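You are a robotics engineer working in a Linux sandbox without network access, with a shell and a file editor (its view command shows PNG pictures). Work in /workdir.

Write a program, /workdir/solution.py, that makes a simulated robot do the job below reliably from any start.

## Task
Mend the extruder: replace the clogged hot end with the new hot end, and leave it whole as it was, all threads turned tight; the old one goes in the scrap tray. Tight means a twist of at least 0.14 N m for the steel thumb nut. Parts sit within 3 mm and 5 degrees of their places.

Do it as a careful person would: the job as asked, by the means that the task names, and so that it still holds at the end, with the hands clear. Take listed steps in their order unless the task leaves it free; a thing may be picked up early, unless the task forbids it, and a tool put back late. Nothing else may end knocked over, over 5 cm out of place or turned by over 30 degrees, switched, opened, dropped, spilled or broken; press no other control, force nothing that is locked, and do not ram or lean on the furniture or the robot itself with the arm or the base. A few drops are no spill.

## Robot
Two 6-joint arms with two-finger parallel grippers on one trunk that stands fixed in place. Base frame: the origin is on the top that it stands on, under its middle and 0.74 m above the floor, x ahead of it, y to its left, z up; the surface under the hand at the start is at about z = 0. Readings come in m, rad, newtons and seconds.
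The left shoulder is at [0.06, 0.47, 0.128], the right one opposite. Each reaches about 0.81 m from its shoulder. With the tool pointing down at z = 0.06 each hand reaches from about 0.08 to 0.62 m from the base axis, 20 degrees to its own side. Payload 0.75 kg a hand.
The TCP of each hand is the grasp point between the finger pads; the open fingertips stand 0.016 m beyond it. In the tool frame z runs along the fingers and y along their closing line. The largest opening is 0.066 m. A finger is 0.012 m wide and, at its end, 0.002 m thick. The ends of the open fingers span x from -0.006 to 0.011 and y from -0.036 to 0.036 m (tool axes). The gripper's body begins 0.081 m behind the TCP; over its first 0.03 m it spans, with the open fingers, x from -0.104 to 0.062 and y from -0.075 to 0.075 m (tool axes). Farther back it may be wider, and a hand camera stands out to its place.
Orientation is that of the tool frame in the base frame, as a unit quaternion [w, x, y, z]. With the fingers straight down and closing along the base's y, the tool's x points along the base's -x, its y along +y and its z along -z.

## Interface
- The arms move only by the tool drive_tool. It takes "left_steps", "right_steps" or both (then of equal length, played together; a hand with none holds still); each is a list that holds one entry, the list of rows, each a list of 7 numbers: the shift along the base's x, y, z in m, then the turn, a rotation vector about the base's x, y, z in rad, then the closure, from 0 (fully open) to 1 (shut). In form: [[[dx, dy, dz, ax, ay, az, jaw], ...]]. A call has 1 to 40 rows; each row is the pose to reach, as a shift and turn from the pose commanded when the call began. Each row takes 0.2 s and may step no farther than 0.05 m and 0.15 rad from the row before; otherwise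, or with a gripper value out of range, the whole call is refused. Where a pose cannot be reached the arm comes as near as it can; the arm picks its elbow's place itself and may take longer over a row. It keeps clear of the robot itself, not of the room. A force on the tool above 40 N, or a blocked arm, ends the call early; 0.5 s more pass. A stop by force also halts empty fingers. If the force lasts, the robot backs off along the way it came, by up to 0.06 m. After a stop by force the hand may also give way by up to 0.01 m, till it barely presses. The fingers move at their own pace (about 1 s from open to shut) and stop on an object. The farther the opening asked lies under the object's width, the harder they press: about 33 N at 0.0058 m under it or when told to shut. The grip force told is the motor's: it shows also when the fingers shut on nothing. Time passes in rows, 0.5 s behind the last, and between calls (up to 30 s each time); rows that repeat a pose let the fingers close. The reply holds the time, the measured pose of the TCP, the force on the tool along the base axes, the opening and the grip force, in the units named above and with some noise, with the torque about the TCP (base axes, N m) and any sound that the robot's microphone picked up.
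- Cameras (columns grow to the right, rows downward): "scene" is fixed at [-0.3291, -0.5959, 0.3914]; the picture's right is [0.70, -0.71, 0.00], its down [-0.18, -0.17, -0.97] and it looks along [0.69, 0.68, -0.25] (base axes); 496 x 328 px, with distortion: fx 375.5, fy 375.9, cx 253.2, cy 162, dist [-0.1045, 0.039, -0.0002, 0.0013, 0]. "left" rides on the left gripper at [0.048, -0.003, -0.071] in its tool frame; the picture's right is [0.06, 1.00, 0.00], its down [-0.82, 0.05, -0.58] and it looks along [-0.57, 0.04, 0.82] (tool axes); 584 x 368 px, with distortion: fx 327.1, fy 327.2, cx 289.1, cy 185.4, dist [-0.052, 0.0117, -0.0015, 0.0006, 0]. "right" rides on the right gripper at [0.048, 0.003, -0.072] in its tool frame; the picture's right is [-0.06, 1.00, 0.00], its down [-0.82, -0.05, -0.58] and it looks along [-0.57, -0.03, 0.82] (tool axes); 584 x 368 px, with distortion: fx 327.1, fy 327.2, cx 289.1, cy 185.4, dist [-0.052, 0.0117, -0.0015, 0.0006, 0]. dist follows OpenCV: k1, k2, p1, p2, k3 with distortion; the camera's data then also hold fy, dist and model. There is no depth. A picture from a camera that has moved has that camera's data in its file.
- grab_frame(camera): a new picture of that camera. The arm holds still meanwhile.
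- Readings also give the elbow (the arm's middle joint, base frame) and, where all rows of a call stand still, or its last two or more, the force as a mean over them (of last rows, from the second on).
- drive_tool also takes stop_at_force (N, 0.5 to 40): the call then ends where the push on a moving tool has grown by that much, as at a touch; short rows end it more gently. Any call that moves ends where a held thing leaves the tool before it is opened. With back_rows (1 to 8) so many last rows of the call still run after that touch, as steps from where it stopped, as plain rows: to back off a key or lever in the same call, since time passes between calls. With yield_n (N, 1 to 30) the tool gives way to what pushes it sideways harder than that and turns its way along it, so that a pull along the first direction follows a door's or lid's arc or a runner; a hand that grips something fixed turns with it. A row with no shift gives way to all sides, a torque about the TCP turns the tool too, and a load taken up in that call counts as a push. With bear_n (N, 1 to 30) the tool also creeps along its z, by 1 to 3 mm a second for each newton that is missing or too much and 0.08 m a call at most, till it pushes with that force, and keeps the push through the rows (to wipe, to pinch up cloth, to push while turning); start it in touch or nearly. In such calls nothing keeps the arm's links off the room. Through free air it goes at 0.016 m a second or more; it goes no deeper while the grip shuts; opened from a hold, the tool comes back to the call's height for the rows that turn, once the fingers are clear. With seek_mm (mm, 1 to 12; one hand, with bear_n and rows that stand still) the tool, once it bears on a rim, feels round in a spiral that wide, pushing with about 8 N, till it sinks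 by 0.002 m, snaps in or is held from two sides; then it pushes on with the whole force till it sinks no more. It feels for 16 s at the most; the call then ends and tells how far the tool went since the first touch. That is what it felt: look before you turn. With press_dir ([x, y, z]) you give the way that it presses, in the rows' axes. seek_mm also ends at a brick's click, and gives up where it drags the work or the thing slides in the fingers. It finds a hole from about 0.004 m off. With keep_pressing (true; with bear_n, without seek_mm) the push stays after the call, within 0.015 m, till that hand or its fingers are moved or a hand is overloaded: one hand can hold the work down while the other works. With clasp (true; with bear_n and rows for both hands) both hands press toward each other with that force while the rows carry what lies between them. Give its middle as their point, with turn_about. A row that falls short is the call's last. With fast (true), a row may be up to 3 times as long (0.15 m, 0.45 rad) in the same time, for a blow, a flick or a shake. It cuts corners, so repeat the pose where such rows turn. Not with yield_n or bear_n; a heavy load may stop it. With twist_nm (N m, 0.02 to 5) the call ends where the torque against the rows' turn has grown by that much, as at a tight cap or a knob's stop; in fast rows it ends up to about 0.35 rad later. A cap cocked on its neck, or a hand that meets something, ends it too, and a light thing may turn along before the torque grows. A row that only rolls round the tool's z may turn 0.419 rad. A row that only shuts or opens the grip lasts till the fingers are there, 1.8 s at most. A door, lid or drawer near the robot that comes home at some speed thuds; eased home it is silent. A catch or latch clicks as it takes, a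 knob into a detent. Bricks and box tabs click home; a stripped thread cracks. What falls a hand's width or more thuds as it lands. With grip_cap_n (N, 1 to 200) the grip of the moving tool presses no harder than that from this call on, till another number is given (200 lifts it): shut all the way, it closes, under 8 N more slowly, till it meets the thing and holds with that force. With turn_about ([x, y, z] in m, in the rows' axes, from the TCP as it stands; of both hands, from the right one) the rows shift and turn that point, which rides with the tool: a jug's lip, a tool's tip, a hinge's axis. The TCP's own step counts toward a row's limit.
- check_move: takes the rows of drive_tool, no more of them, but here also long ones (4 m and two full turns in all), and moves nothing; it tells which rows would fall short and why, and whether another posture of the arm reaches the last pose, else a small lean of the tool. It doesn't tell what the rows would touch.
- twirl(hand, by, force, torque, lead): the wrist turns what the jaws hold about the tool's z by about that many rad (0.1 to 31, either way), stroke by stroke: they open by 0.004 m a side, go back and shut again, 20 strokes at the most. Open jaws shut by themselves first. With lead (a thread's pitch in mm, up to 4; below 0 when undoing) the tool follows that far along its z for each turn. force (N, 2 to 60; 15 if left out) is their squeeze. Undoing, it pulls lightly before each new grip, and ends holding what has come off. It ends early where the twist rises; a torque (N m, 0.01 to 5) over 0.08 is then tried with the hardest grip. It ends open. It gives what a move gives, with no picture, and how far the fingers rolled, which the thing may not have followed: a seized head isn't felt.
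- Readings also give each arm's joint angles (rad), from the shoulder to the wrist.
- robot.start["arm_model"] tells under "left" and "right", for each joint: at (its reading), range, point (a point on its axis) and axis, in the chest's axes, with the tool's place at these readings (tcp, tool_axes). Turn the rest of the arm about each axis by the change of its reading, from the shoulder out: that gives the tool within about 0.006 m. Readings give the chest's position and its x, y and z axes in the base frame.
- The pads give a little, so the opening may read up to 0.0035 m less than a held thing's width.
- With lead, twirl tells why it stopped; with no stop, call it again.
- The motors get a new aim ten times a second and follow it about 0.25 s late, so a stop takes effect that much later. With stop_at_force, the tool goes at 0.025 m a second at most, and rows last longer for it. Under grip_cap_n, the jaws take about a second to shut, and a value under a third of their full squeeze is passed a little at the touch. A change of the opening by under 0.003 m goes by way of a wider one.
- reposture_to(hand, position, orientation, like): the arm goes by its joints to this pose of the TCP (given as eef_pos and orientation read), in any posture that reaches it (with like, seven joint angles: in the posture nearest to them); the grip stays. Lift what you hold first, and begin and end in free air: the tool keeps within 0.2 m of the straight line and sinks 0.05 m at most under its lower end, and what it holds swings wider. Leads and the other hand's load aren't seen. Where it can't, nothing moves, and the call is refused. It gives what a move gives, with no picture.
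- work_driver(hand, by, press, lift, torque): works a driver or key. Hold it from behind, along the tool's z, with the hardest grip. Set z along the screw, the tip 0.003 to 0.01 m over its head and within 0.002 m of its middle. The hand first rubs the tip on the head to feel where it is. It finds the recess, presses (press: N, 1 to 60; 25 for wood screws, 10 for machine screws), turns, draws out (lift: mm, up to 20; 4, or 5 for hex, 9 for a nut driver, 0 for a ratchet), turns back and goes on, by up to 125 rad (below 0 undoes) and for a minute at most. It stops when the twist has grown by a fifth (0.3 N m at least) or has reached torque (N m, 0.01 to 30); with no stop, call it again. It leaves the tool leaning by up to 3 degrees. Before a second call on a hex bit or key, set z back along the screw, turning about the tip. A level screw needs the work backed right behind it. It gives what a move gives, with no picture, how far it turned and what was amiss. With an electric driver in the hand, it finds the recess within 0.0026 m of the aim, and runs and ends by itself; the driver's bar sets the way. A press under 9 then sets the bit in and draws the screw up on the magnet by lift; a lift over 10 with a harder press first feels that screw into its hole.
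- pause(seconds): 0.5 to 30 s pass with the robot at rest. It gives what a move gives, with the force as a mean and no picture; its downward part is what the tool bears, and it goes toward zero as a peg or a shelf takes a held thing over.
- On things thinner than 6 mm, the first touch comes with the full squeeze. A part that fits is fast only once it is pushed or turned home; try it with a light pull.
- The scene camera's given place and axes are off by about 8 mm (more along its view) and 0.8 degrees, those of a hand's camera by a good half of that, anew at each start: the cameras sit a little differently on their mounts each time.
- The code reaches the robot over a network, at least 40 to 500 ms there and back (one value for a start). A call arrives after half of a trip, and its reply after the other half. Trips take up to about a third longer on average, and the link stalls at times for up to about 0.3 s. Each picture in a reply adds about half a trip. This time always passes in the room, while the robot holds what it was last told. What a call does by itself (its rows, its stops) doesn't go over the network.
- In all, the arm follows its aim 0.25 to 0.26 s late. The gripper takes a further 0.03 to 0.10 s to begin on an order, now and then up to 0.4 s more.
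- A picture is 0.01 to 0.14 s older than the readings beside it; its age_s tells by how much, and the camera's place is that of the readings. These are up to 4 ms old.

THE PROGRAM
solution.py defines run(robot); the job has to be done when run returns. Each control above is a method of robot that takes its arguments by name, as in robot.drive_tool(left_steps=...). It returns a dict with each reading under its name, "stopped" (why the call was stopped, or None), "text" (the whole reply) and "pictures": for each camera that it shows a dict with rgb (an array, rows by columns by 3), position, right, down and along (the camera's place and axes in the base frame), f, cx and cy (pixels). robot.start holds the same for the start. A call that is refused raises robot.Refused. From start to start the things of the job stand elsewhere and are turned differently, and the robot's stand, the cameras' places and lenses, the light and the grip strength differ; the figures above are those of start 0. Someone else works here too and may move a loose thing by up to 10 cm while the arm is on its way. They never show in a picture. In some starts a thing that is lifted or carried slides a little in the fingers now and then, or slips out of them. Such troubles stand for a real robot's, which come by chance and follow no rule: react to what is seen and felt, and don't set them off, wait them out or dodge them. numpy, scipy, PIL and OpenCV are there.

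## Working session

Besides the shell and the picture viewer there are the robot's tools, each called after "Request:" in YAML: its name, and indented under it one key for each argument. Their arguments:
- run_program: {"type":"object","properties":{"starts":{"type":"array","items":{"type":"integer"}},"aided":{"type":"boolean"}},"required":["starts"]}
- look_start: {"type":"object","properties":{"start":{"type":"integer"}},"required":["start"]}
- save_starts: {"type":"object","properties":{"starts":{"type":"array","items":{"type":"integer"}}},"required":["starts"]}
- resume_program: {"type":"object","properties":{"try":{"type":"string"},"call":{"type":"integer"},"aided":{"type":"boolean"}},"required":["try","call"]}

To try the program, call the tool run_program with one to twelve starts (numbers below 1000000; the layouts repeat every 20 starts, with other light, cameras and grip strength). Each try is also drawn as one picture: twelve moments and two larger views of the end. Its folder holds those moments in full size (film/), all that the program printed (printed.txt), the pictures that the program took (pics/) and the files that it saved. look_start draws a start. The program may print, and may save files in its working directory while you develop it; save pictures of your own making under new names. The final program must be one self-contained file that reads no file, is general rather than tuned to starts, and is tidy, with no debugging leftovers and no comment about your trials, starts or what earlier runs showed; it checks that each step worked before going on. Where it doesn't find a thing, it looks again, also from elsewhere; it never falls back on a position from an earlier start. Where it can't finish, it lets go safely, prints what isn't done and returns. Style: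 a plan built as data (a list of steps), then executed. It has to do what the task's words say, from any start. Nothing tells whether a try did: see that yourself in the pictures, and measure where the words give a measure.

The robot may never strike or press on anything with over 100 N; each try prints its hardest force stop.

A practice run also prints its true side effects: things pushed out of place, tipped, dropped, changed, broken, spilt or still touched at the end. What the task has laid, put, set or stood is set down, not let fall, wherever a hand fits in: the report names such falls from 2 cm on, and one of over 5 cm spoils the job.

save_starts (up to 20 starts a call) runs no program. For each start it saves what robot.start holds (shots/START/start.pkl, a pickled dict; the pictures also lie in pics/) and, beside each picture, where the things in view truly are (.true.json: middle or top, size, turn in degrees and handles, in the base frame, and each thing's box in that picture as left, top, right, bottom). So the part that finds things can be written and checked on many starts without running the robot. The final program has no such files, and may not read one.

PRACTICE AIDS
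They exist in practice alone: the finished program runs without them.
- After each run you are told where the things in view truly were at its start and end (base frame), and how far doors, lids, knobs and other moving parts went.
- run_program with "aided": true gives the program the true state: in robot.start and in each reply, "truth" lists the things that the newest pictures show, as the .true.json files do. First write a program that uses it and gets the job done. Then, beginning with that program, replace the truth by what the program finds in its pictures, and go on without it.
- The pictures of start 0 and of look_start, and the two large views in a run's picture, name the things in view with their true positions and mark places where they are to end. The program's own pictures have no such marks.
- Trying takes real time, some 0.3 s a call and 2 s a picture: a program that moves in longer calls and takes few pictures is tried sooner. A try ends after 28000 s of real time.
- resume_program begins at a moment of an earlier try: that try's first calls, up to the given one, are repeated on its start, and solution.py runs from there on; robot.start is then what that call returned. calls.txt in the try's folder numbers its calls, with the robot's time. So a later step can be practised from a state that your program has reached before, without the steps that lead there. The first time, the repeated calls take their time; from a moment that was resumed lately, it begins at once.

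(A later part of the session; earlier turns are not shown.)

View /workdir/pics/scenes0.png

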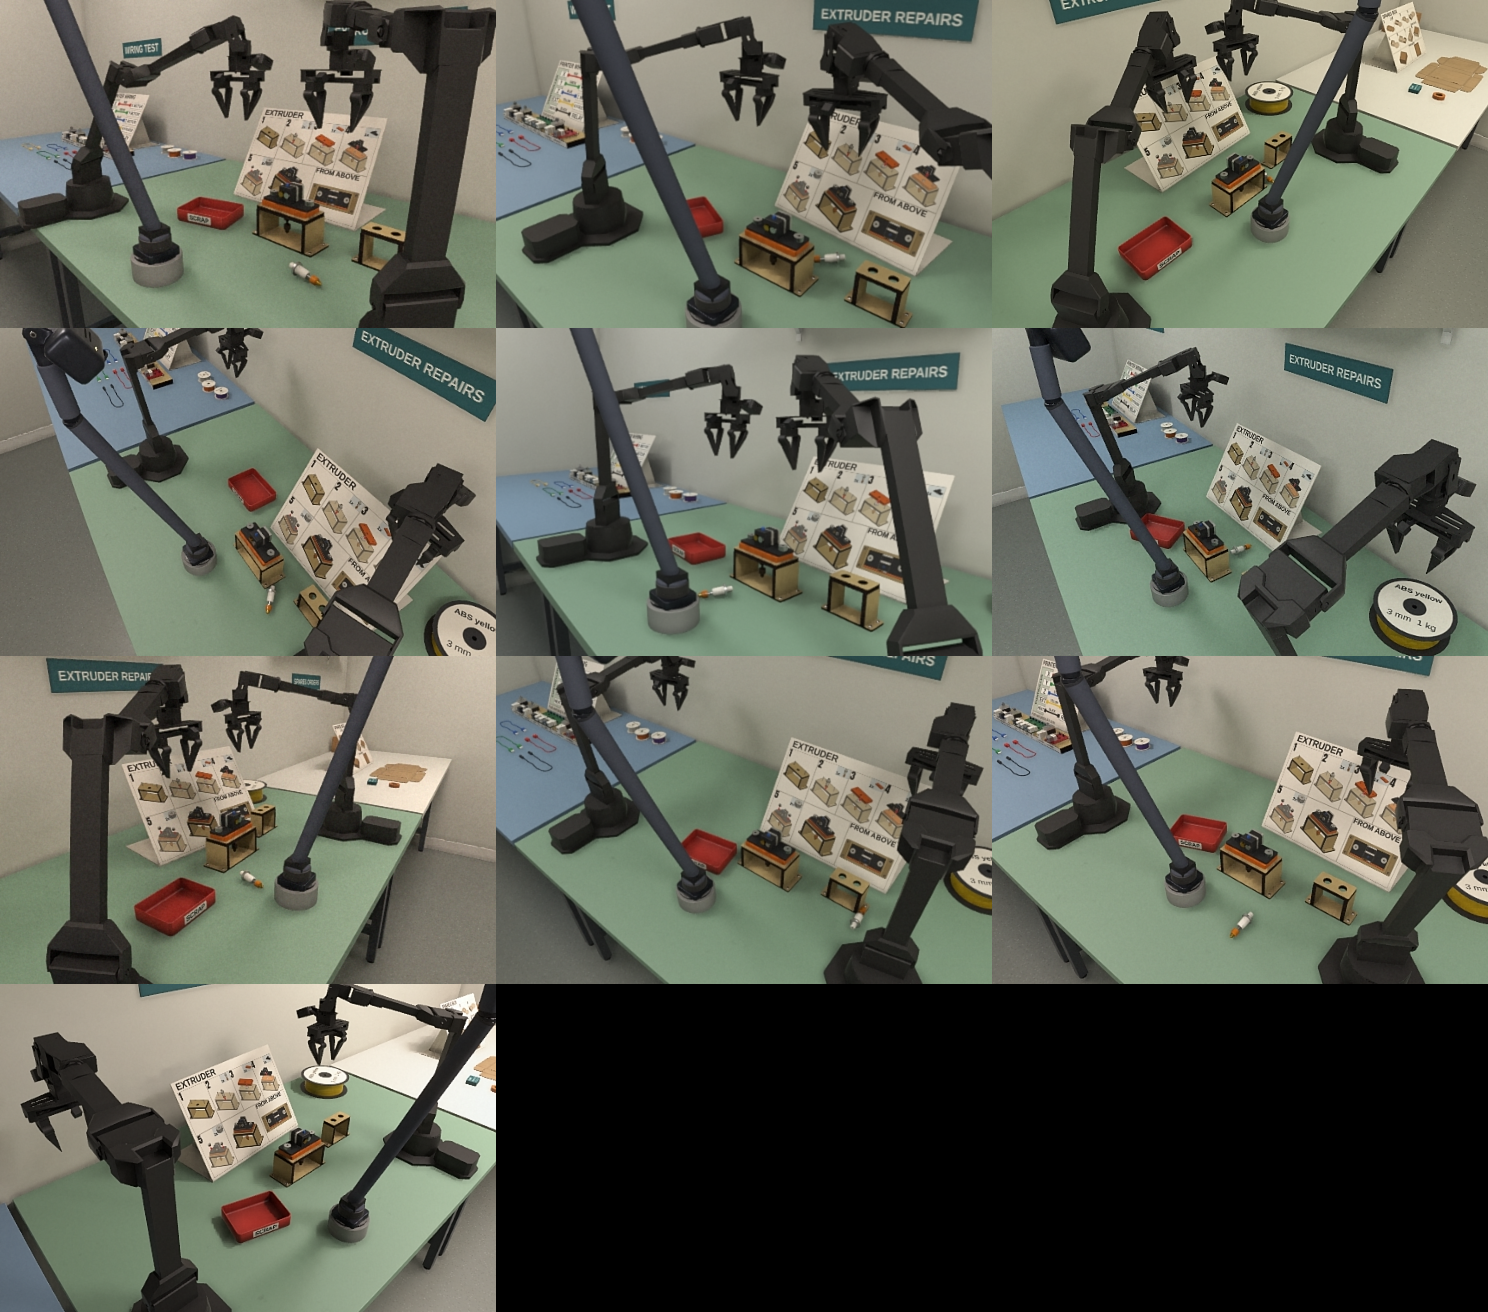

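View /workdir/pics/scenes1.png

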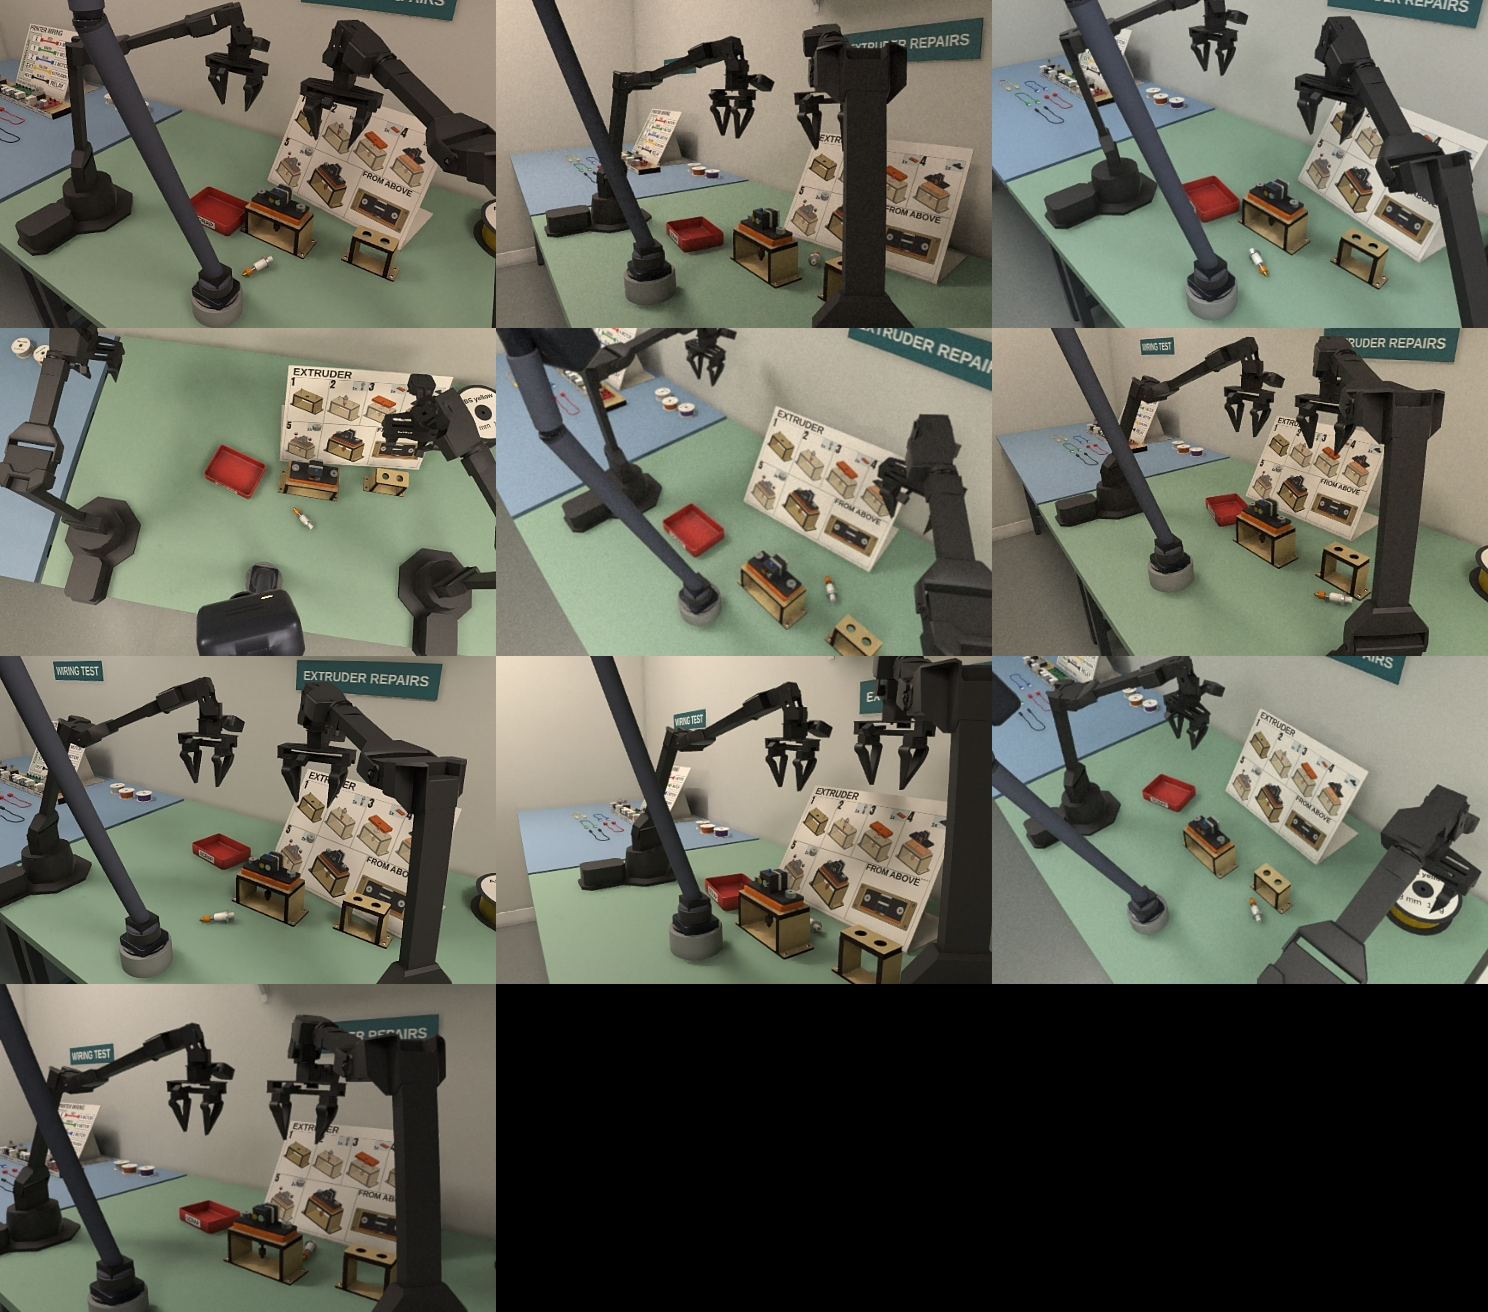

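```bash
cd /workdir; mkdir -p dev; cat > dev/base.py <<'E'
import numpy as np, pickle, json, cv2
from scipy.spatial.transform import Rotation as Rot
def q2R(q): return Rot.from_quat([q[1],q[2],q[3],q[0]]).as_matrix()
def R2q(R):
    q=Rot.from_matrix(R).as_quat(); return [float(q[3]),float(q[0]),float(q[1]),float(q[2])]
DOWN=np.array([[-1,0,0],[0,1,0],[0,0,-1.]])
def rz(a): return Rot.from_rotvec([0,0,a]).as_matrix()
def ry(a): return Rot.from_rotvec([0,a,0]).as_matrix()
def rx(a): return Rot.from_rotvec([a,0,0]).as_matrix()
class Arm:
    def __init__(s,robot,side):
        s.r=robot;s.side=side;s.last=robot.start
        s.p=np.array(robot.start[side+'_eef_pos']);s.R=q2R(robot.start[side+'_orientation']);s.jaw=0.
    def go(s,p,R=None,jaw=None,step=0.03,hold=2,**kw):
        p=np.array(p,float);R=s.R if R is None else R; jaw=s.jaw if jaw is None else jaw
        d=p-s.p;w=Rot.from_matrix(R@s.R.T).as_rotvec()
        n=int(max(1,np.ceil(np.linalg.norm(d)/step),np.ceil(np.linalg.norm(w)/0.14)))
        rows=[[*(d*k/n),*(w*k/n),jaw] for k in range(1,n+1)]
        rows+= [rows[-1]]*hold
        rows=[[float(x) for x in r] for r in rows]
        o=s.r.drive_tool(**{s.side+'_steps':[rows]},**kw)
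        s.p=p;s.R=R;s.jaw=jaw;s.last=o
        m=np.array(o[s.side+'_eef_pos']);Rm=q2R(o[s.side+'_orientation'])
        print(s.side,'t',o['time'],'cmd',p.round(4),'err',((m-p)*1000).round(1),'rot',np.degrees(Rot.from_matrix(Rm@R.T).as_rotvec()).round(1),'F',o[s.side+'_force'],'w',o[s.side+'_gripper_width'],'stop',o['stopped'],list(o.get('pictures',{})))
        return o
E
cat dev/base.py > solution.py; cat >> solution.py <<'E'
def run(robot):
    print(robot.start.keys()); print(robot.start.get('truth'))
    L=Arm(robot,'left');A=Arm(robot,'right')
    L.go([0.25,0.35,0.29],DOWN)
    o=A.go([0.25,-0.05,0.30],DOWN); print(o['text']); print({k:v for k,v in o.items() if k not in('text','pictures')})
    for p,R in [([0.36,0.12,0.28],ry(-0.35)@DOWN),([0.36,-0.05,0.28],ry(-0.35)@DOWN),([0.34,0.03,0.22],ry(-0.45)@DOWN),
                ([0.30,-0.09,0.22],DOWN),([0.30,-0.09,0.17],DOWN),([0.27,-0.142,0.16],DOWN),([0.29,-0.29,0.15],DOWN),([0.186,-0.222,0.08],DOWN),([0.186,-0.222,0.04],DOWN)]:
        A.go(p,R)
        o=robot.grab_frame(camera='right')
    print(o['text']); print({k:v for k,v in o.items() if k not in('text','pictures')})
    A.go([0.186,-0.222,0.2],DOWN)
E
```

```text
(no output)
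```

Request:
run_program:
  starts: [0]
  aided: true

```text
start 0: the program ran to its end; ended at 28 s after 21 calls; force stops 0; side effects: none; picture: runs/003_start0/film.png
truly, at the start (base frame, m): new hot end middle [0.186, -0.222, 0.011], turned 174.0 degrees; clamp plate middle [0.298, -0.09, 0.086], turned -90.0 degrees; motor unit middle [0.3, -0.09, 0.117], turned -90.0 degrees; steel thumb nut middle [0.302, -0.038, 0.104], turned -90.0 degrees; steel thumb nut middle [0.302, -0.142, 0.104], turned -90.0 degrees; clogged hot end middle [0.29, -0.09, 0.06], turned -90.0 degrees; scrap tray middle [0.255, 0.145, 0.018], turned -72.0 degrees; extruder leaflet middle [0.529, 0.034, 0.133], turned -88.0 degrees
truly, at the end (base frame, m): new hot end middle [0.186, -0.222, 0.011], turned 174.0 degrees; clamp plate middle [0.298, -0.09, 0.086], turned -90.0 degrees; motor unit middle [0.3, -0.09, 0.117], turned -90.0 degrees; steel thumb nut middle [0.302, -0.038, 0.104], turned -90.0 degrees; steel thumb nut middle [0.302, -0.142, 0.104], turned -90.0 degrees; clogged hot end middle [0.29, -0.09, 0.06], turned -90.0 degrees; scrap tray middle [0.255, 0.145, 0.018], turned -72.0 degrees
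 -72.0, 'tilt': 0, 'foot_top_z': [0.0, 0.035]}, {'name': 'extruder leaflet', 'centre': [0.529, 0.034, 0.133], 'size': [0.42, 0.193, 0.265], 'yaw': -88.0, 'tilt': 0, 'foot_top_z': [0.0, 0.265]}]}
right t 6.5 cmd [0.36 0.12 0.28] err [ -96.2 -150.9   16.6] rot [ 0.  17.5 -0.2] F [-2.2, -4.1, -2.7] w 0.066 stop None []
right t 9.6 cmd [ 0.36 -0.05  0.28] err [ -97.2 -147.2   15.6] rot [-0.3 17.8 -0.2] F [4.3, 6.5, 6.1] w 0.066 stop None []
right t 12.0 cmd [0.34 0.03 0.22] err [ -98.3 -149.8   20. ] rot [ 0.4 17.4 -0. ] F [-0.5, 1.0, 2.3] w 0.066 stop None []
right t 14.7 cmd [ 0.3  -0.09  0.22] err [ -95.8 -147.1   16.8] rot [ 0.1 17.4 -0.6] F [4.3, 6.3, 0.5] w 0.066 stop None []
right t 16.8 cmd [ 0.3  -0.09  0.17] err [ -99.  -149.7   19.7] rot [ 0.3 17.2 -0.6] F [2.7, 1.9, 2.5] w 0.066 stop None []
right t 19.0 cmd [ 0.27  -0.142  0.16 ] err [ -96.1 -149.    19.9] rot [ 0.2 17.4 -0.5] F [2.9, 4.3, 0.4] w 0.066 stop None []
right t 21.7 cmd [ 0.29 -0.29  0.15] err [ -96.2 -149.4   19.1] rot [ 0.7 17.2 -0.3] F [3.7, 1.0, 1.6] w 0.066 stop None []
right t 23.8 cmd [ 0.186 -0.222  0.08 ] err [ -63.4 -173.1   42.2] rot [ 0.3 17.1 -0.1] F [2.7, 0.4, 2.0] w 0.066 stop None []
right t 25.2 cmd [ 0.186 -0.222  0.04 ] err [ -63.9 -173.3   81.7] rot [ 0.5 17.1 -0.1] F [3.0, 0.8, 2.2] w 0.066 stop None []
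taken
{'stopped': None, 'taken': '', 'truth': [{'name': 'new hot end', 'centre': [0.186, -0.222, 0.011], 'size': [0.028, 0.028, 0.079], 'yaw': 174.0, 'tilt': 83, 'foot_top_z': [-0.009, 0.032]}, {'name': 'clamp plate', 'centre': [0.298, -0.09, 0.086], 'size': [0.128, 0.054, 0.012], 'yaw': -90.0, 'tilt': 0, 'foot_top_z': [0.08, 0.092]}, {'name': 'motor unit', 'centre': [0.3, -0.09, 0.117], 'size': [0.128, 0.054, 0.05], 'yaw': -90.0, 'tilt': 0, 'foot_top_z': [0.092, 0.142]}, {'name': 'steel thumb nut', 'centre': [0.302, -0.038, 0.104], 'size': [0.02, 0.02, 0.012], 'yaw': -90.0, 'tilt': 0, 'foot_top_z': [0.098, 0.11]}, {'name': 'steel thumb nut', 'centre': [0.302, -0.142, 0.104], 'size': [0.02, 0.02, 0.012], 'yaw': -90.0, 'tilt': 0, 'foot_top_z': [0.098, 0.11]}, {'name': 'clogged hot end', 'centre': [0.29, -0.09, 0.06], 'size': [0.028, 0.028, 0.079], 'yaw': -90.0, 'tilt': 0, 'foot_top_z': [0.02, 0.099]}, {'name': 'scrap tray', 'centre': [0.255, 0.145, 0.018], 'size': [0.15, 0.11, 0.035], 'yaw': -72.0, 'tilt': 0, 'foot_top_z': [0.0, 0.035]}]}
right t 28.1 cmd [ 0.186 -0.222  0.2  ] err [ -64.7 -174.9   77.8] rot [ 0.3 17.4  0. ] F [-1.6, -1.0, -5.5] w 0.066 stop None []
```

```bash
cd /workdir; ls runs/003_start0 runs/003_start0/pics runs/003_start0/film; cat runs/003_start0/calls.txt | cut -c1-200; cut -c1-900 runs/003_start0/printed.txt | head -32
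```

```text
runs/003_start0:
calls.txt
film
film.png
pics
printed.txt
solution.py

runs/003_start0/film:
00_0s.png
01_0s.png
02_6s.png
03_6s.png
04_12s.png
05_12s.png
06_17s.png
07_17s.png
08_24s.png
09_24s.png
10_28s.png
11_28s.png

runs/003_start0/pics:
000_left.json
000_left.png
000_right.json
000_right.png
000_scene.json
000_scene.png
005_right.json
005_right.png
007_right.json
007_right.png
010_right.json
010_right.png
012_right.json
012_right.png
014_right.json
014_right.png
017_right.json
017_right.png
019_right.json
019_right.png
022_right.json
022_right.png
024_right.json
024_right.png
1 3.1 s drive_tool
2 5.5 s drive_tool
3 6.5 s drive_tool
4 6.8 s grab_frame
5 9.6 s drive_tool
6 9.9 s grab_frame
7 12.0 s drive_tool
8 12.3 s grab_frame
9 14.7 s drive_tool
10 15.0 s grab_frame
11 16.8 s drive_tool
12 17.1 s grab_frame
13 19.0 s drive_tool
14 19.3 s grab_frame
15 21.7 s drive_tool
16 22.0 s grab_frame
17 23.8 s drive_tool
18 24.1 s grab_frame
19 25.2 s drive_tool
20 25.6 s grab_frame
21 28.1 s drive_tool
dict_keys(['stopped', 'text', 'time', 'left_eef_pos', 'left_orientation', 'left_force', 'left_ft_torque', 'left_gripper_width', 'left_gripper_force', 'left_joint angles', 'left_elbow', 'right_eef_pos', 'right_orientation', 'right_force', 'right_ft_torque', 'right_gripper_width', 'right_gripper_force', 'right_joint angles', 'right_elbow', 'chest position', 'chest axes', 'truth', 'pictures', 'arm_model'])
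[{'name': 'new hot end', 'centre': [0.186, -0.222, 0.011], 'size': [0.028, 0.028, 0.079], 'yaw': 174.0, 'tilt': 83, 'foot_top_z': [-0.009, 0.032]}, {'name': 'clamp plate', 'centre': [0.298, -0.09, 0.086], 'size': [0.128, 0.054, 0.012], 'yaw': -90.0, 'tilt': 0, 'foot_top_z': [0.08, 0.092]}, {'name': 'motor unit', 'centre': [0.3, -0.09, 0.117], 'size': [0.128, 0.054, 0.05], 'yaw': -90.0, 'tilt': 0, 'foot_top_z': [0.092, 0.142]}, {'name': 'steel thumb nut', 'centre': [0.302, -0.038, 0.104], 'size': [0.02, 0.02, 0.012], 'yaw': -90.0, 'tilt': 0, 'foot_top_z': [0.098, 0.11]}, {'name': 'steel thumb nut', 'centre': [0.302, -0.142, 0.104], 'size': [0.02, 0.02, 0.012], 'yaw': -90.0, 'tilt': 0, 'foot_top_z': [0.098, 0.11]}, {'name': 'clogged hot end', 'centre': [0.29, -0.09, 0.06], 'size': [0.028, 0.028, 0.079], 'yaw': -90.0, 'tilt': 0, 'foot_top_z': [0.02, 0.099]}, {'name': 'scrap tray', 'centre':
left t 3.1 cmd [0.25 0.35 0.29] err [0.2 0.2 6.2] rot [-0.5 -0.3  0.1] F [3.5, -1.6, 3.5] w 0.066 stop None []
right t 5.5 cmd [ 0.25 -0.05  0.3 ] err [ 1.1 -0.2 -0.9] rot [-0.3 -0.2  0.1] F [-5.5, -10.3, -8.5] w 0.066 stop None []
time: 5.5
left_eef_pos: [0.25, 0.3504, 0.296]
left_orientation: [0.002, -0.001, 1.0, -0.004]
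left_force: [3.7, -2.8, 2.7]
left_mean force: [3.18, -2.84, 2.71]
left_ft_torque: [-0.02, -0.12, -0.01]
left_gripper_width: 0.066
left_gripper_force: 0.0
left_joint angles: [0.559, -0.422, 0.0, 1.759, 0.005, 1.798, 0.56]
left_elbow: [0.002, 0.506, 0.4261]
right_eef_pos: [0.2511, -0.0502, 0.2991]
right_orientation: [0.002, -0.001, 1.0, -0.003]
right_force: [-5.5, -10.3, -8.5]
right_mean force: [-4.47, -9.04, -6.24]
right_ft_torque: [0.09, -0.1, 0.01]
right_gripper_width: 0.066
right_gripper_force: 0.1
right_joint angles: [1.147, 0.489, 0.0, 0.618, -0.005, 2.039, 1.141]
right_elbow: [0.1397, -0.294, 0.3649]
right joints allow a turn about the tool's z of: [1.92, -4.189]
chest position: [-0.0001, -0.0001, 0.1279]
chest axes: [[1.0, 0.0, 0.0], [0.0, 1.0, 0.0], [0.0, 0.0, 1.0]]
{'stopped': None, 'time': 5.5, 'left_eef_pos': [0.25, 0.3504, 0.296], 'left_orientation': [0.002, -0.001, 1.0, -0.004], 'left_force': [3.7, -2.8, 2.7], 'left_mean force': [3.18, -2.84, 2.71], 'left_ft_torque': [-0.02, -0.12, -0.01], 'left_gripper_width': 0.066, 'left_gripper_force': 0.0, 'left_joint angles': [0.559, -0.422, 0.0, 1.759, 0.005, 1.798, 0.56], 'left_elbow': [0.002, 0.506, 0.4261], 'right_eef_pos': [0.2511, -0.0502, 0.2991], 'right_orientation': [0.002, -0.001, 1.0, -0.003], 'right_force': [-5.5, -10.3, -8.5], 'right_mean force': [-4.47, -9.04, -6.24], 'right_ft_torque': [0.09, -0.1, 0.01], 'right_gripper_width': 0.066, 'right_gripper_force': 0.1, 'right_joint angles': [1.147, 0.489, 0.0, 0.618, -0.005, 2.039, 1.141], 'right_elbow': [0.1397, -0.294, 0.3649], "right joints allow a turn about the tool's z of": [1.92, -4.189], 'chest position': [-0.0001, -0.0001, 0.1279], 'chest
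right t 6.5 cmd [0.36 0.12 0.28] err [ -96.2 -150.9   16.6] rot [ 0.  17.5 -0.2] F [-2.2, -4.1, -2.7] w 0.066 stop None []
right t 9.6 cmd [ 0.36 -0.05  0.28] err [ -97.2 -147.2   15.6] rot [-0.3 17.8 -0.2] F [4.3, 6.5, 6.1] w 0.066 stop None []
right t 12.0 cmd [0.34 0.03 0.22] err [ -98.3 -149.8   20. ] rot [ 0.4 17.4 -0. ] F [-0.5, 1.0, 2.3] w 0.066 stop None []
right t 14.7 cmd [ 0.3  -0.09  0.22] err [ -95.8 -147.1   16.8] rot [ 0.1 17.4 -0.6] F [4.3, 6.3, 0.5] w 0.066 stop None []
right t 16.8 cmd [ 0.3  -0.09  0.17] err [ -99.  -149.7   19.7] rot [ 0.3 17.2 -0.6] F [2.7, 1.9, 2.5] w 0.066 stop None []
```

View /workdir/runs/003_start0/film.png

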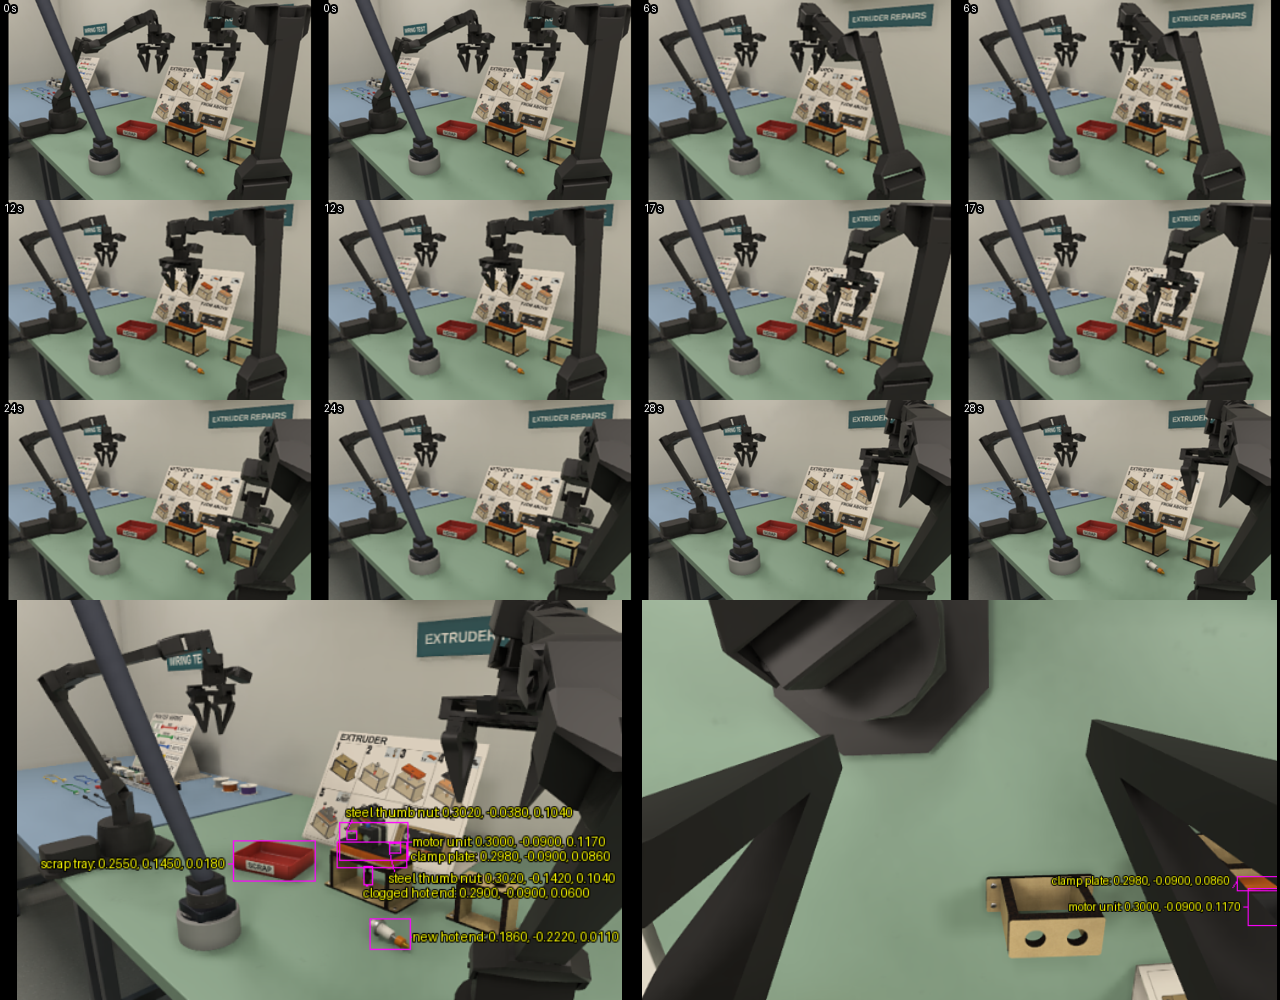

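```bash
cd /workdir; cat > dev/mont.py <<'E'
import sys
from PIL import Image, ImageDraw
def mont(files,out,cols=3,scale=1.0,crop=None):
    ims=[Image.open(f).convert('RGB') for f in files]
    if crop: ims=[i.crop(crop) for i in ims]
    if scale!=1: ims=[i.resize((int(i.width*scale),int(i.height*scale)),Image.LANCZOS) for i in ims]
    w=max(i.width for i in ims);h=max(i.height for i in ims)
    W=Image.new('RGB',(w*cols,h*((len(ims)+cols-1)//cols)))
    for k,(i,f) in enumerate(zip(ims,files)):
        W.paste(i,((k%cols)*w,(k//cols)*h)); ImageDraw.Draw(W).text(((k%cols)*w+3,(k//cols)*h+3),f.split('/')[-1],fill=(255,255,0))
    W.save(out)
if __name__=='__main__':
    mont(sys.argv[4:],sys.argv[1],int(sys.argv[2]),float(sys.argv[3]))
E
python3 dev/mont.py pics/m.png 3 0.9 runs/003_start0/pics/0{05,07,10,12,14,17}_right.png
```

```text
(no output)
```

View /workdir/pics/m.png

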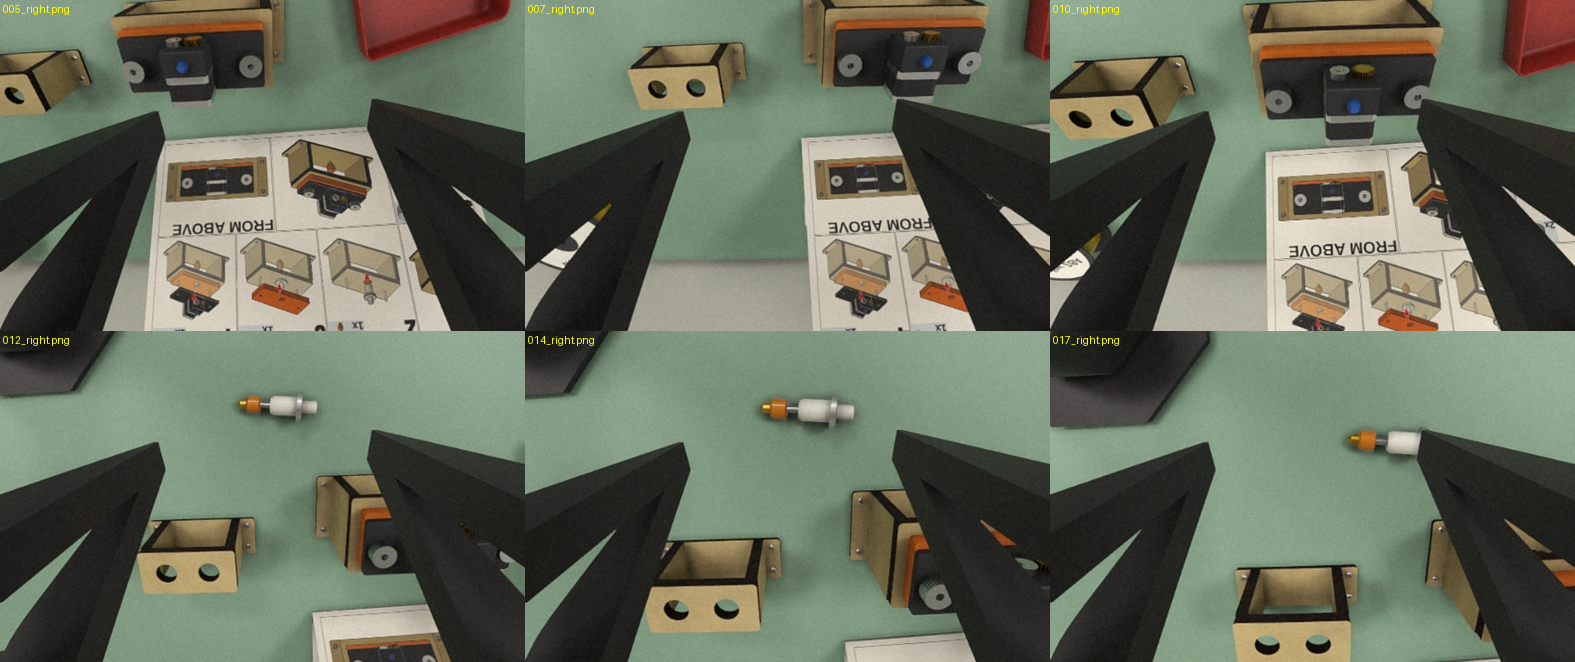

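```bash
cd /workdir; cat > dev/base.py <<'E'
import numpy as np, pickle, json, cv2
from scipy.spatial.transform import Rotation as Rot
def q2R(q): return Rot.from_quat([q[1],q[2],q[3],q[0]]).as_matrix()
def R2q(R):
    q=Rot.from_matrix(R).as_quat(); return [float(q[3]),float(q[0]),float(q[1]),float(q[2])]
DOWN=np.array([[-1,0,0],[0,1,0],[0,0,-1.]])
def rz(a): return Rot.from_rotvec([0,0,a]).as_matrix()
def ry(a): return Rot.from_rotvec([0,a,0]).as_matrix()
def rx(a): return Rot.from_rotvec([a,0,0]).as_matrix()
LOG=[]
class Arm:
    def __init__(s,robot,side):
        s.r=robot;s.side=side;s.last=robot.start
        s.p=np.array(robot.start[side+'_eef_pos']);s.R=q2R(robot.start[side+'_orientation']);s.jaw=0.
    def go(s,p,R=None,jaw=None,step=0.03,hold=2,**kw):
        p=np.array(p,float);R=s.R if R is None else R; jaw=s.jaw if jaw is None else jaw
        d=p-s.p;w=Rot.from_matrix(R@s.R.T).as_rotvec()
        n=int(max(1,np.ceil(np.linalg.norm(d)/step),np.ceil(np.linalg.norm(w)/0.14)))
        rows=[[*(d*k/n),*(w*k/n),jaw] for k in range(1,n+1)]
        rows+= [rows[-1]]*hold
        rows=[[float(x) for x in r] for r in rows]
        o=s.r.drive_tool(**{s.side+'_steps':[rows]},**kw)
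        s.p=p;s.R=R;s.jaw=jaw;s.last=o
        m=np.array(o[s.side+'_eef_pos']);Rm=q2R(o[s.side+'_orientation'])
        print(s.side,'t',o['time'],'cmd',p.round(4),'err',((m-p)*1000).round(1),'rot',np.degrees(Rot.from_matrix(Rm@R.T).as_rotvec()).round(1),'F',o[s.side+'_force'],'w',o[s.side+'_gripper_width'],'stop',o['stopped'],list(o.get('pictures',{})))
        extra=[l for l in o['text'].split('\n') if not l.startswith(('left_','right_','chest','time'))]
        print('   ',extra)
        if np.linalg.norm(m-p)>0.02 or o['stopped']:
            s.p=m;s.R=Rm
        return o
    def snap(s):
        o=s.r.grab_frame(camera=s.side)
        LOG.append((s.side,{k:v for k,v in s.last.items() if k!='pictures'},o['pictures'][s.side]))
        pickle.dump(LOG,open('log.pkl','wb'))
        return o
E
cat dev/base.py > solution.py; cat >> solution.py <<'E'
def run(robot):
    L=Arm(robot,'left');A=Arm(robot,'right')
    L.go([0.25,0.35,0.29],DOWN)
    for p,R in [([0.36,-0.06,0.24],ry(-0.3)@DOWN),([0.38,0.04,0.20],ry(-0.45)@DOWN),([0.38,-0.08,0.20],ry(-0.45)@DOWN),
                ([0.30,-0.09,0.22],DOWN),([0.30,-0.09,0.18],DOWN),([0.30,-0.142,0.17],DOWN),([0.30,-0.142,0.14],DOWN),([0.30,-0.29,0.15],DOWN),([0.186,-0.222,0.08],DOWN),([0.186,-0.222,0.04],DOWN),
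                ([0.20,-0.09,0.12],ry(-0.5)@DOWN),([0.21,-0.09,0.08],ry(-0.8)@DOWN),([0.21,-0.15,0.15],ry(-0.8)@DOWN)]:
        A.go(p,R)
        o=A.snap()
    A.go([0.186,-0.222,0.2],DOWN)
    L.go([0.36,0.16,0.22],ry(-0.45)@DOWN); L.snap()
    L.go([0.36,0.06,0.22],ry(-0.45)@DOWN); L.snap()
E
```

```text
(no output)
```

Request:
run_program:
  starts: [0]

```text
start 0: the program ran to its end; ended at 43 s after 32 calls; force stops 0; side effects: none; picture: runs/004_start0/film.png
truly, at the start (base frame, m): new hot end middle [0.186, -0.222, 0.011], turned 174.0 degrees; clamp plate middle [0.298, -0.09, 0.086], turned -90.0 degrees; motor unit middle [0.3, -0.09, 0.117], turned -90.0 degrees; steel thumb nut middle [0.302, -0.038, 0.104], turned -90.0 degrees; steel thumb nut middle [0.302, -0.142, 0.104], turned -90.0 degrees; clogged hot end middle [0.29, -0.09, 0.06], turned -90.0 degrees; scrap tray middle [0.255, 0.145, 0.018], turned -72.0 degrees; extruder leaflet middle [0.529, 0.034, 0.133], turned -88.0 degrees
truly, at the end (base frame, m): new hot end middle [0.186, -0.222, 0.011], turned 174.0 degrees; clamp plate middle [0.298, -0.09, 0.086], turned -90.0 degrees; motor unit middle [0.3, -0.09, 0.117], turned -90.0 degrees; steel thumb nut middle [0.302, -0.038, 0.104], turned -90.0 degrees; steel thumb nut middle [0.302, -0.142, 0.104], turned -90.0 degrees; clogged hot end middle [0.29, -0.09, 0.06], turned -90.0 degrees; extruder leaflet middle [0.529, 0.034, 0.133], turned -88.0 degrees; scrap tray middle [0.255, 0.145, 0.018], turned -72.0 degrees
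ight t 13.2 cmd [ 0.3  -0.09  0.22] err [ -4.2 -10.9  -6.5] rot [-1.1  1.6  0. ] F [1.5, 1.7, -2.3] w 0.066 stop None []
    ["right joints allow a turn about the tool's z of: [1.92, -4.014]"]
right t 15.3 cmd [ 0.3  -0.09  0.18] err [ -3.8 -12.7  -3.2] rot [-1.   1.4  0. ] F [6.0, 8.3, 2.3] w 0.066 stop None []
    ["right joints allow a turn about the tool's z of: [1.92, -4.014]"]
right t 17.4 cmd [ 0.3   -0.142  0.17 ] err [ -4.5 -12.4  -1.2] rot [-0.8  1.5  0. ] F [5.2, 7.4, 1.9] w 0.066 stop None []
    ["right joints allow a turn about the tool's z of: [2.094, -3.84]"]
right t 19.2 cmd [ 0.3   -0.142  0.14 ] err [ -5.6 -13.8   6. ] rot [-0.1  0.9  0.1] F [3.0, 3.3, 1.8] w 0.066 stop None []
    ["right joints allow a turn about the tool's z of: [2.094, -3.84]"]
right t 21.9 cmd [ 0.3  -0.29  0.15] err [ -3.2 -12.4   3.4] rot [0.1 1.1 0.1] F [4.3, 3.9, 1.1] w 0.066 stop None []
    ["right joints allow a turn about the tool's z of: [2.443, -3.665]"]
right t 24.8 cmd [ 0.186 -0.222  0.08 ] err [ -4.1 -15.    9.2] rot [0.5 0.6 0.2] F [1.2, 0.8, 3.8] w 0.066 stop None []
    ["right joints allow a turn about the tool's z of: [1.92, -4.014]"]
right t 26.9 cmd [ 0.186 -0.222  0.04 ] err [ -4.4 -14.1  10.3] rot [0.5 0.6 0.2] F [1.1, 1.2, 3.0] w 0.066 stop None []
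    ["right joints allow a turn about the tool's z of: [1.92, -4.014]"]
right t 29.8 cmd [ 0.2  -0.09  0.12] err [ -3.7 -19.4   4.8] rot [-0.1  0.9  0.2] F [0.3, -3.8, -0.3] w 0.066 stop None []
    ["right joints allow a turn about the tool's z of: [1.396, -4.712]"]
right t 32.1 cmd [ 0.21 -0.09  0.08] err [-1.   5.8  1.8] rot [0.4 0.2 0.2] F [-0.3, 0.3, 2.5] w 0.066 stop None []
    ["right joints allow a turn about the tool's z of: [0.873, -5.061]"]
right t 34.6 cmd [ 0.21 -0.15  0.15] err [-1.1  7.3 -3.6] rot [-0.2 -0.1  0.4] F [0.7, 7.1, -2.1] w 0.066 stop None []
    ["right joints allow a turn about the tool's z of: [1.047, -4.887]"]
right t 37.5 cmd [ 0.186 -0.222  0.2  ] err [-0.7  4.4 -4. ] rot [-0.8  0.  -0.5] F [0.3, 1.1, -4.4] w 0.066 stop None []
    ["right joints allow a turn about the tool's z of: [1.92, -4.014]"]
left t 40.3 cmd [0.36 0.16 0.22] err [-3.5  5.1 -0.2] rot [-0.   0.5 -0.5] F [-3.1, 5.3, -2.2] w 0.066 stop None []
    ["left joints allow a turn about the tool's z of: [4.014, -1.92]"]
left t 42.8 cmd [0.36 0.06 0.22] err [-2.9  3.4 -0.2] rot [-0.2  0.2 -0.7] F [-4.0, 7.6, -3.8] w 0.066 stop None []
    ["left joints allow a turn about the tool's z of: [4.014, -1.92]"]
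```

```bash
cd /workdir; head -14 runs/004_start0/printed.txt; ls runs/004_start0 runs/004_start0/pics | tr '\n' ' '; python3 - <<'E'
from PIL import Image
import glob
fs=sorted(glob.glob('runs/004_start0/pics/*_right.png'))[1:]
fl=sorted(glob.glob('runs/004_start0/pics/*_left.png'))[1:]
ims=[Image.open(f).rotate(180).resize((876,552),Image.LANCZOS) for f in [fs[0],fs[1],fl[0],fl[1]]]
W=Image.new('RGB',(876*2,552*2))
for k,i in enumerate(ims): W.paste(i,((k%2)*876,(k//2)*552))
W.save('pics/m.png')
import sys; sys.path.insert(0,'dev')
from mont import mont
mont(fs[3:12],'pics/m2.png',3,1.0)
E
```

```text
left t 3.1 cmd [0.25 0.35 0.29] err [0.2 0.2 6.2] rot [-0.5 -0.3  0.1] F [3.5, -1.6, 3.5] w 0.066 stop None []
    ["left joints allow a turn about the tool's z of: [3.491, -2.443]"]
right t 5.7 cmd [ 0.36 -0.06  0.24] err [ 0.9 -1.1 -2.9] rot [-0.5  0.2  0.2] F [-5.8, -8.7, -5.5] w 0.066 stop None []
    ["right joints allow a turn about the tool's z of: [1.92, -4.014]"]
right t 8.0 cmd [0.38 0.04 0.2 ] err [ -3.4 -13.1   0.6] rot [-0.3  1.4  0.3] F [-2.4, -5.8, -1.3] w 0.066 stop None []
    ['right hand out of reach, approached as far as the arm can: row 4 (row 4: the arm is stretched; short by 0.015 m and 0.017 rad)', "right joints allow a turn about the tool's z of: [2.094, -4.014]"]
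right t 10.7 cmd [ 0.38 -0.08  0.2 ] err [ -3.3 -12.1  -5.4] rot [-1.1  1.8 -0.1] F [5.6, 9.0, 1.4] w 0.066 stop None []
    ["right joints allow a turn about the tool's z of: [1.92, -4.014]"]
right t 13.2 cmd [ 0.3  -0.09  0.22] err [ -4.2 -10.9  -6.5] rot [-1.1  1.6  0. ] F [1.5, 1.7, -2.3] w 0.066 stop None []
    ["right joints allow a turn about the tool's z of: [1.92, -4.014]"]
right t 15.3 cmd [ 0.3  -0.09  0.18] err [ -3.8 -12.7  -3.2] rot [-1.   1.4  0. ] F [6.0, 8.3, 2.3] w 0.066 stop None []
    ["right joints allow a turn about the tool's z of: [1.92, -4.014]"]
right t 17.4 cmd [ 0.3   -0.142  0.17 ] err [ -4.5 -12.4  -1.2] rot [-0.8  1.5  0. ] F [5.2, 7.4, 1.9] w 0.066 stop None []
    ["right joints allow a turn about the tool's z of: [2.094, -3.84]"]
runs/004_start0: calls.txt film film.png log.pkl pics printed.txt solution.py  runs/004_start0/pics: 000_left.json 000_left.png 000_right.json 000_right.png 000_scene.json 000_scene.png 004_right.json 004_right.png 006_right.json 006_right.png 008_right.json 008_right.png 011_right.json 011_right.png 013_right.json 013_right.png 016_right.json 016_right.png 018_right.json 018_right.png 020_right.json 020_right.png 023_right.json 023_right.png 025_right.json 025_right.png 028_right.json 028_right.png 030_right.json 030_right.png 032_right.json 032_right.png 037_left.json 037_left.png 039_left.json 039_left.png 
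```

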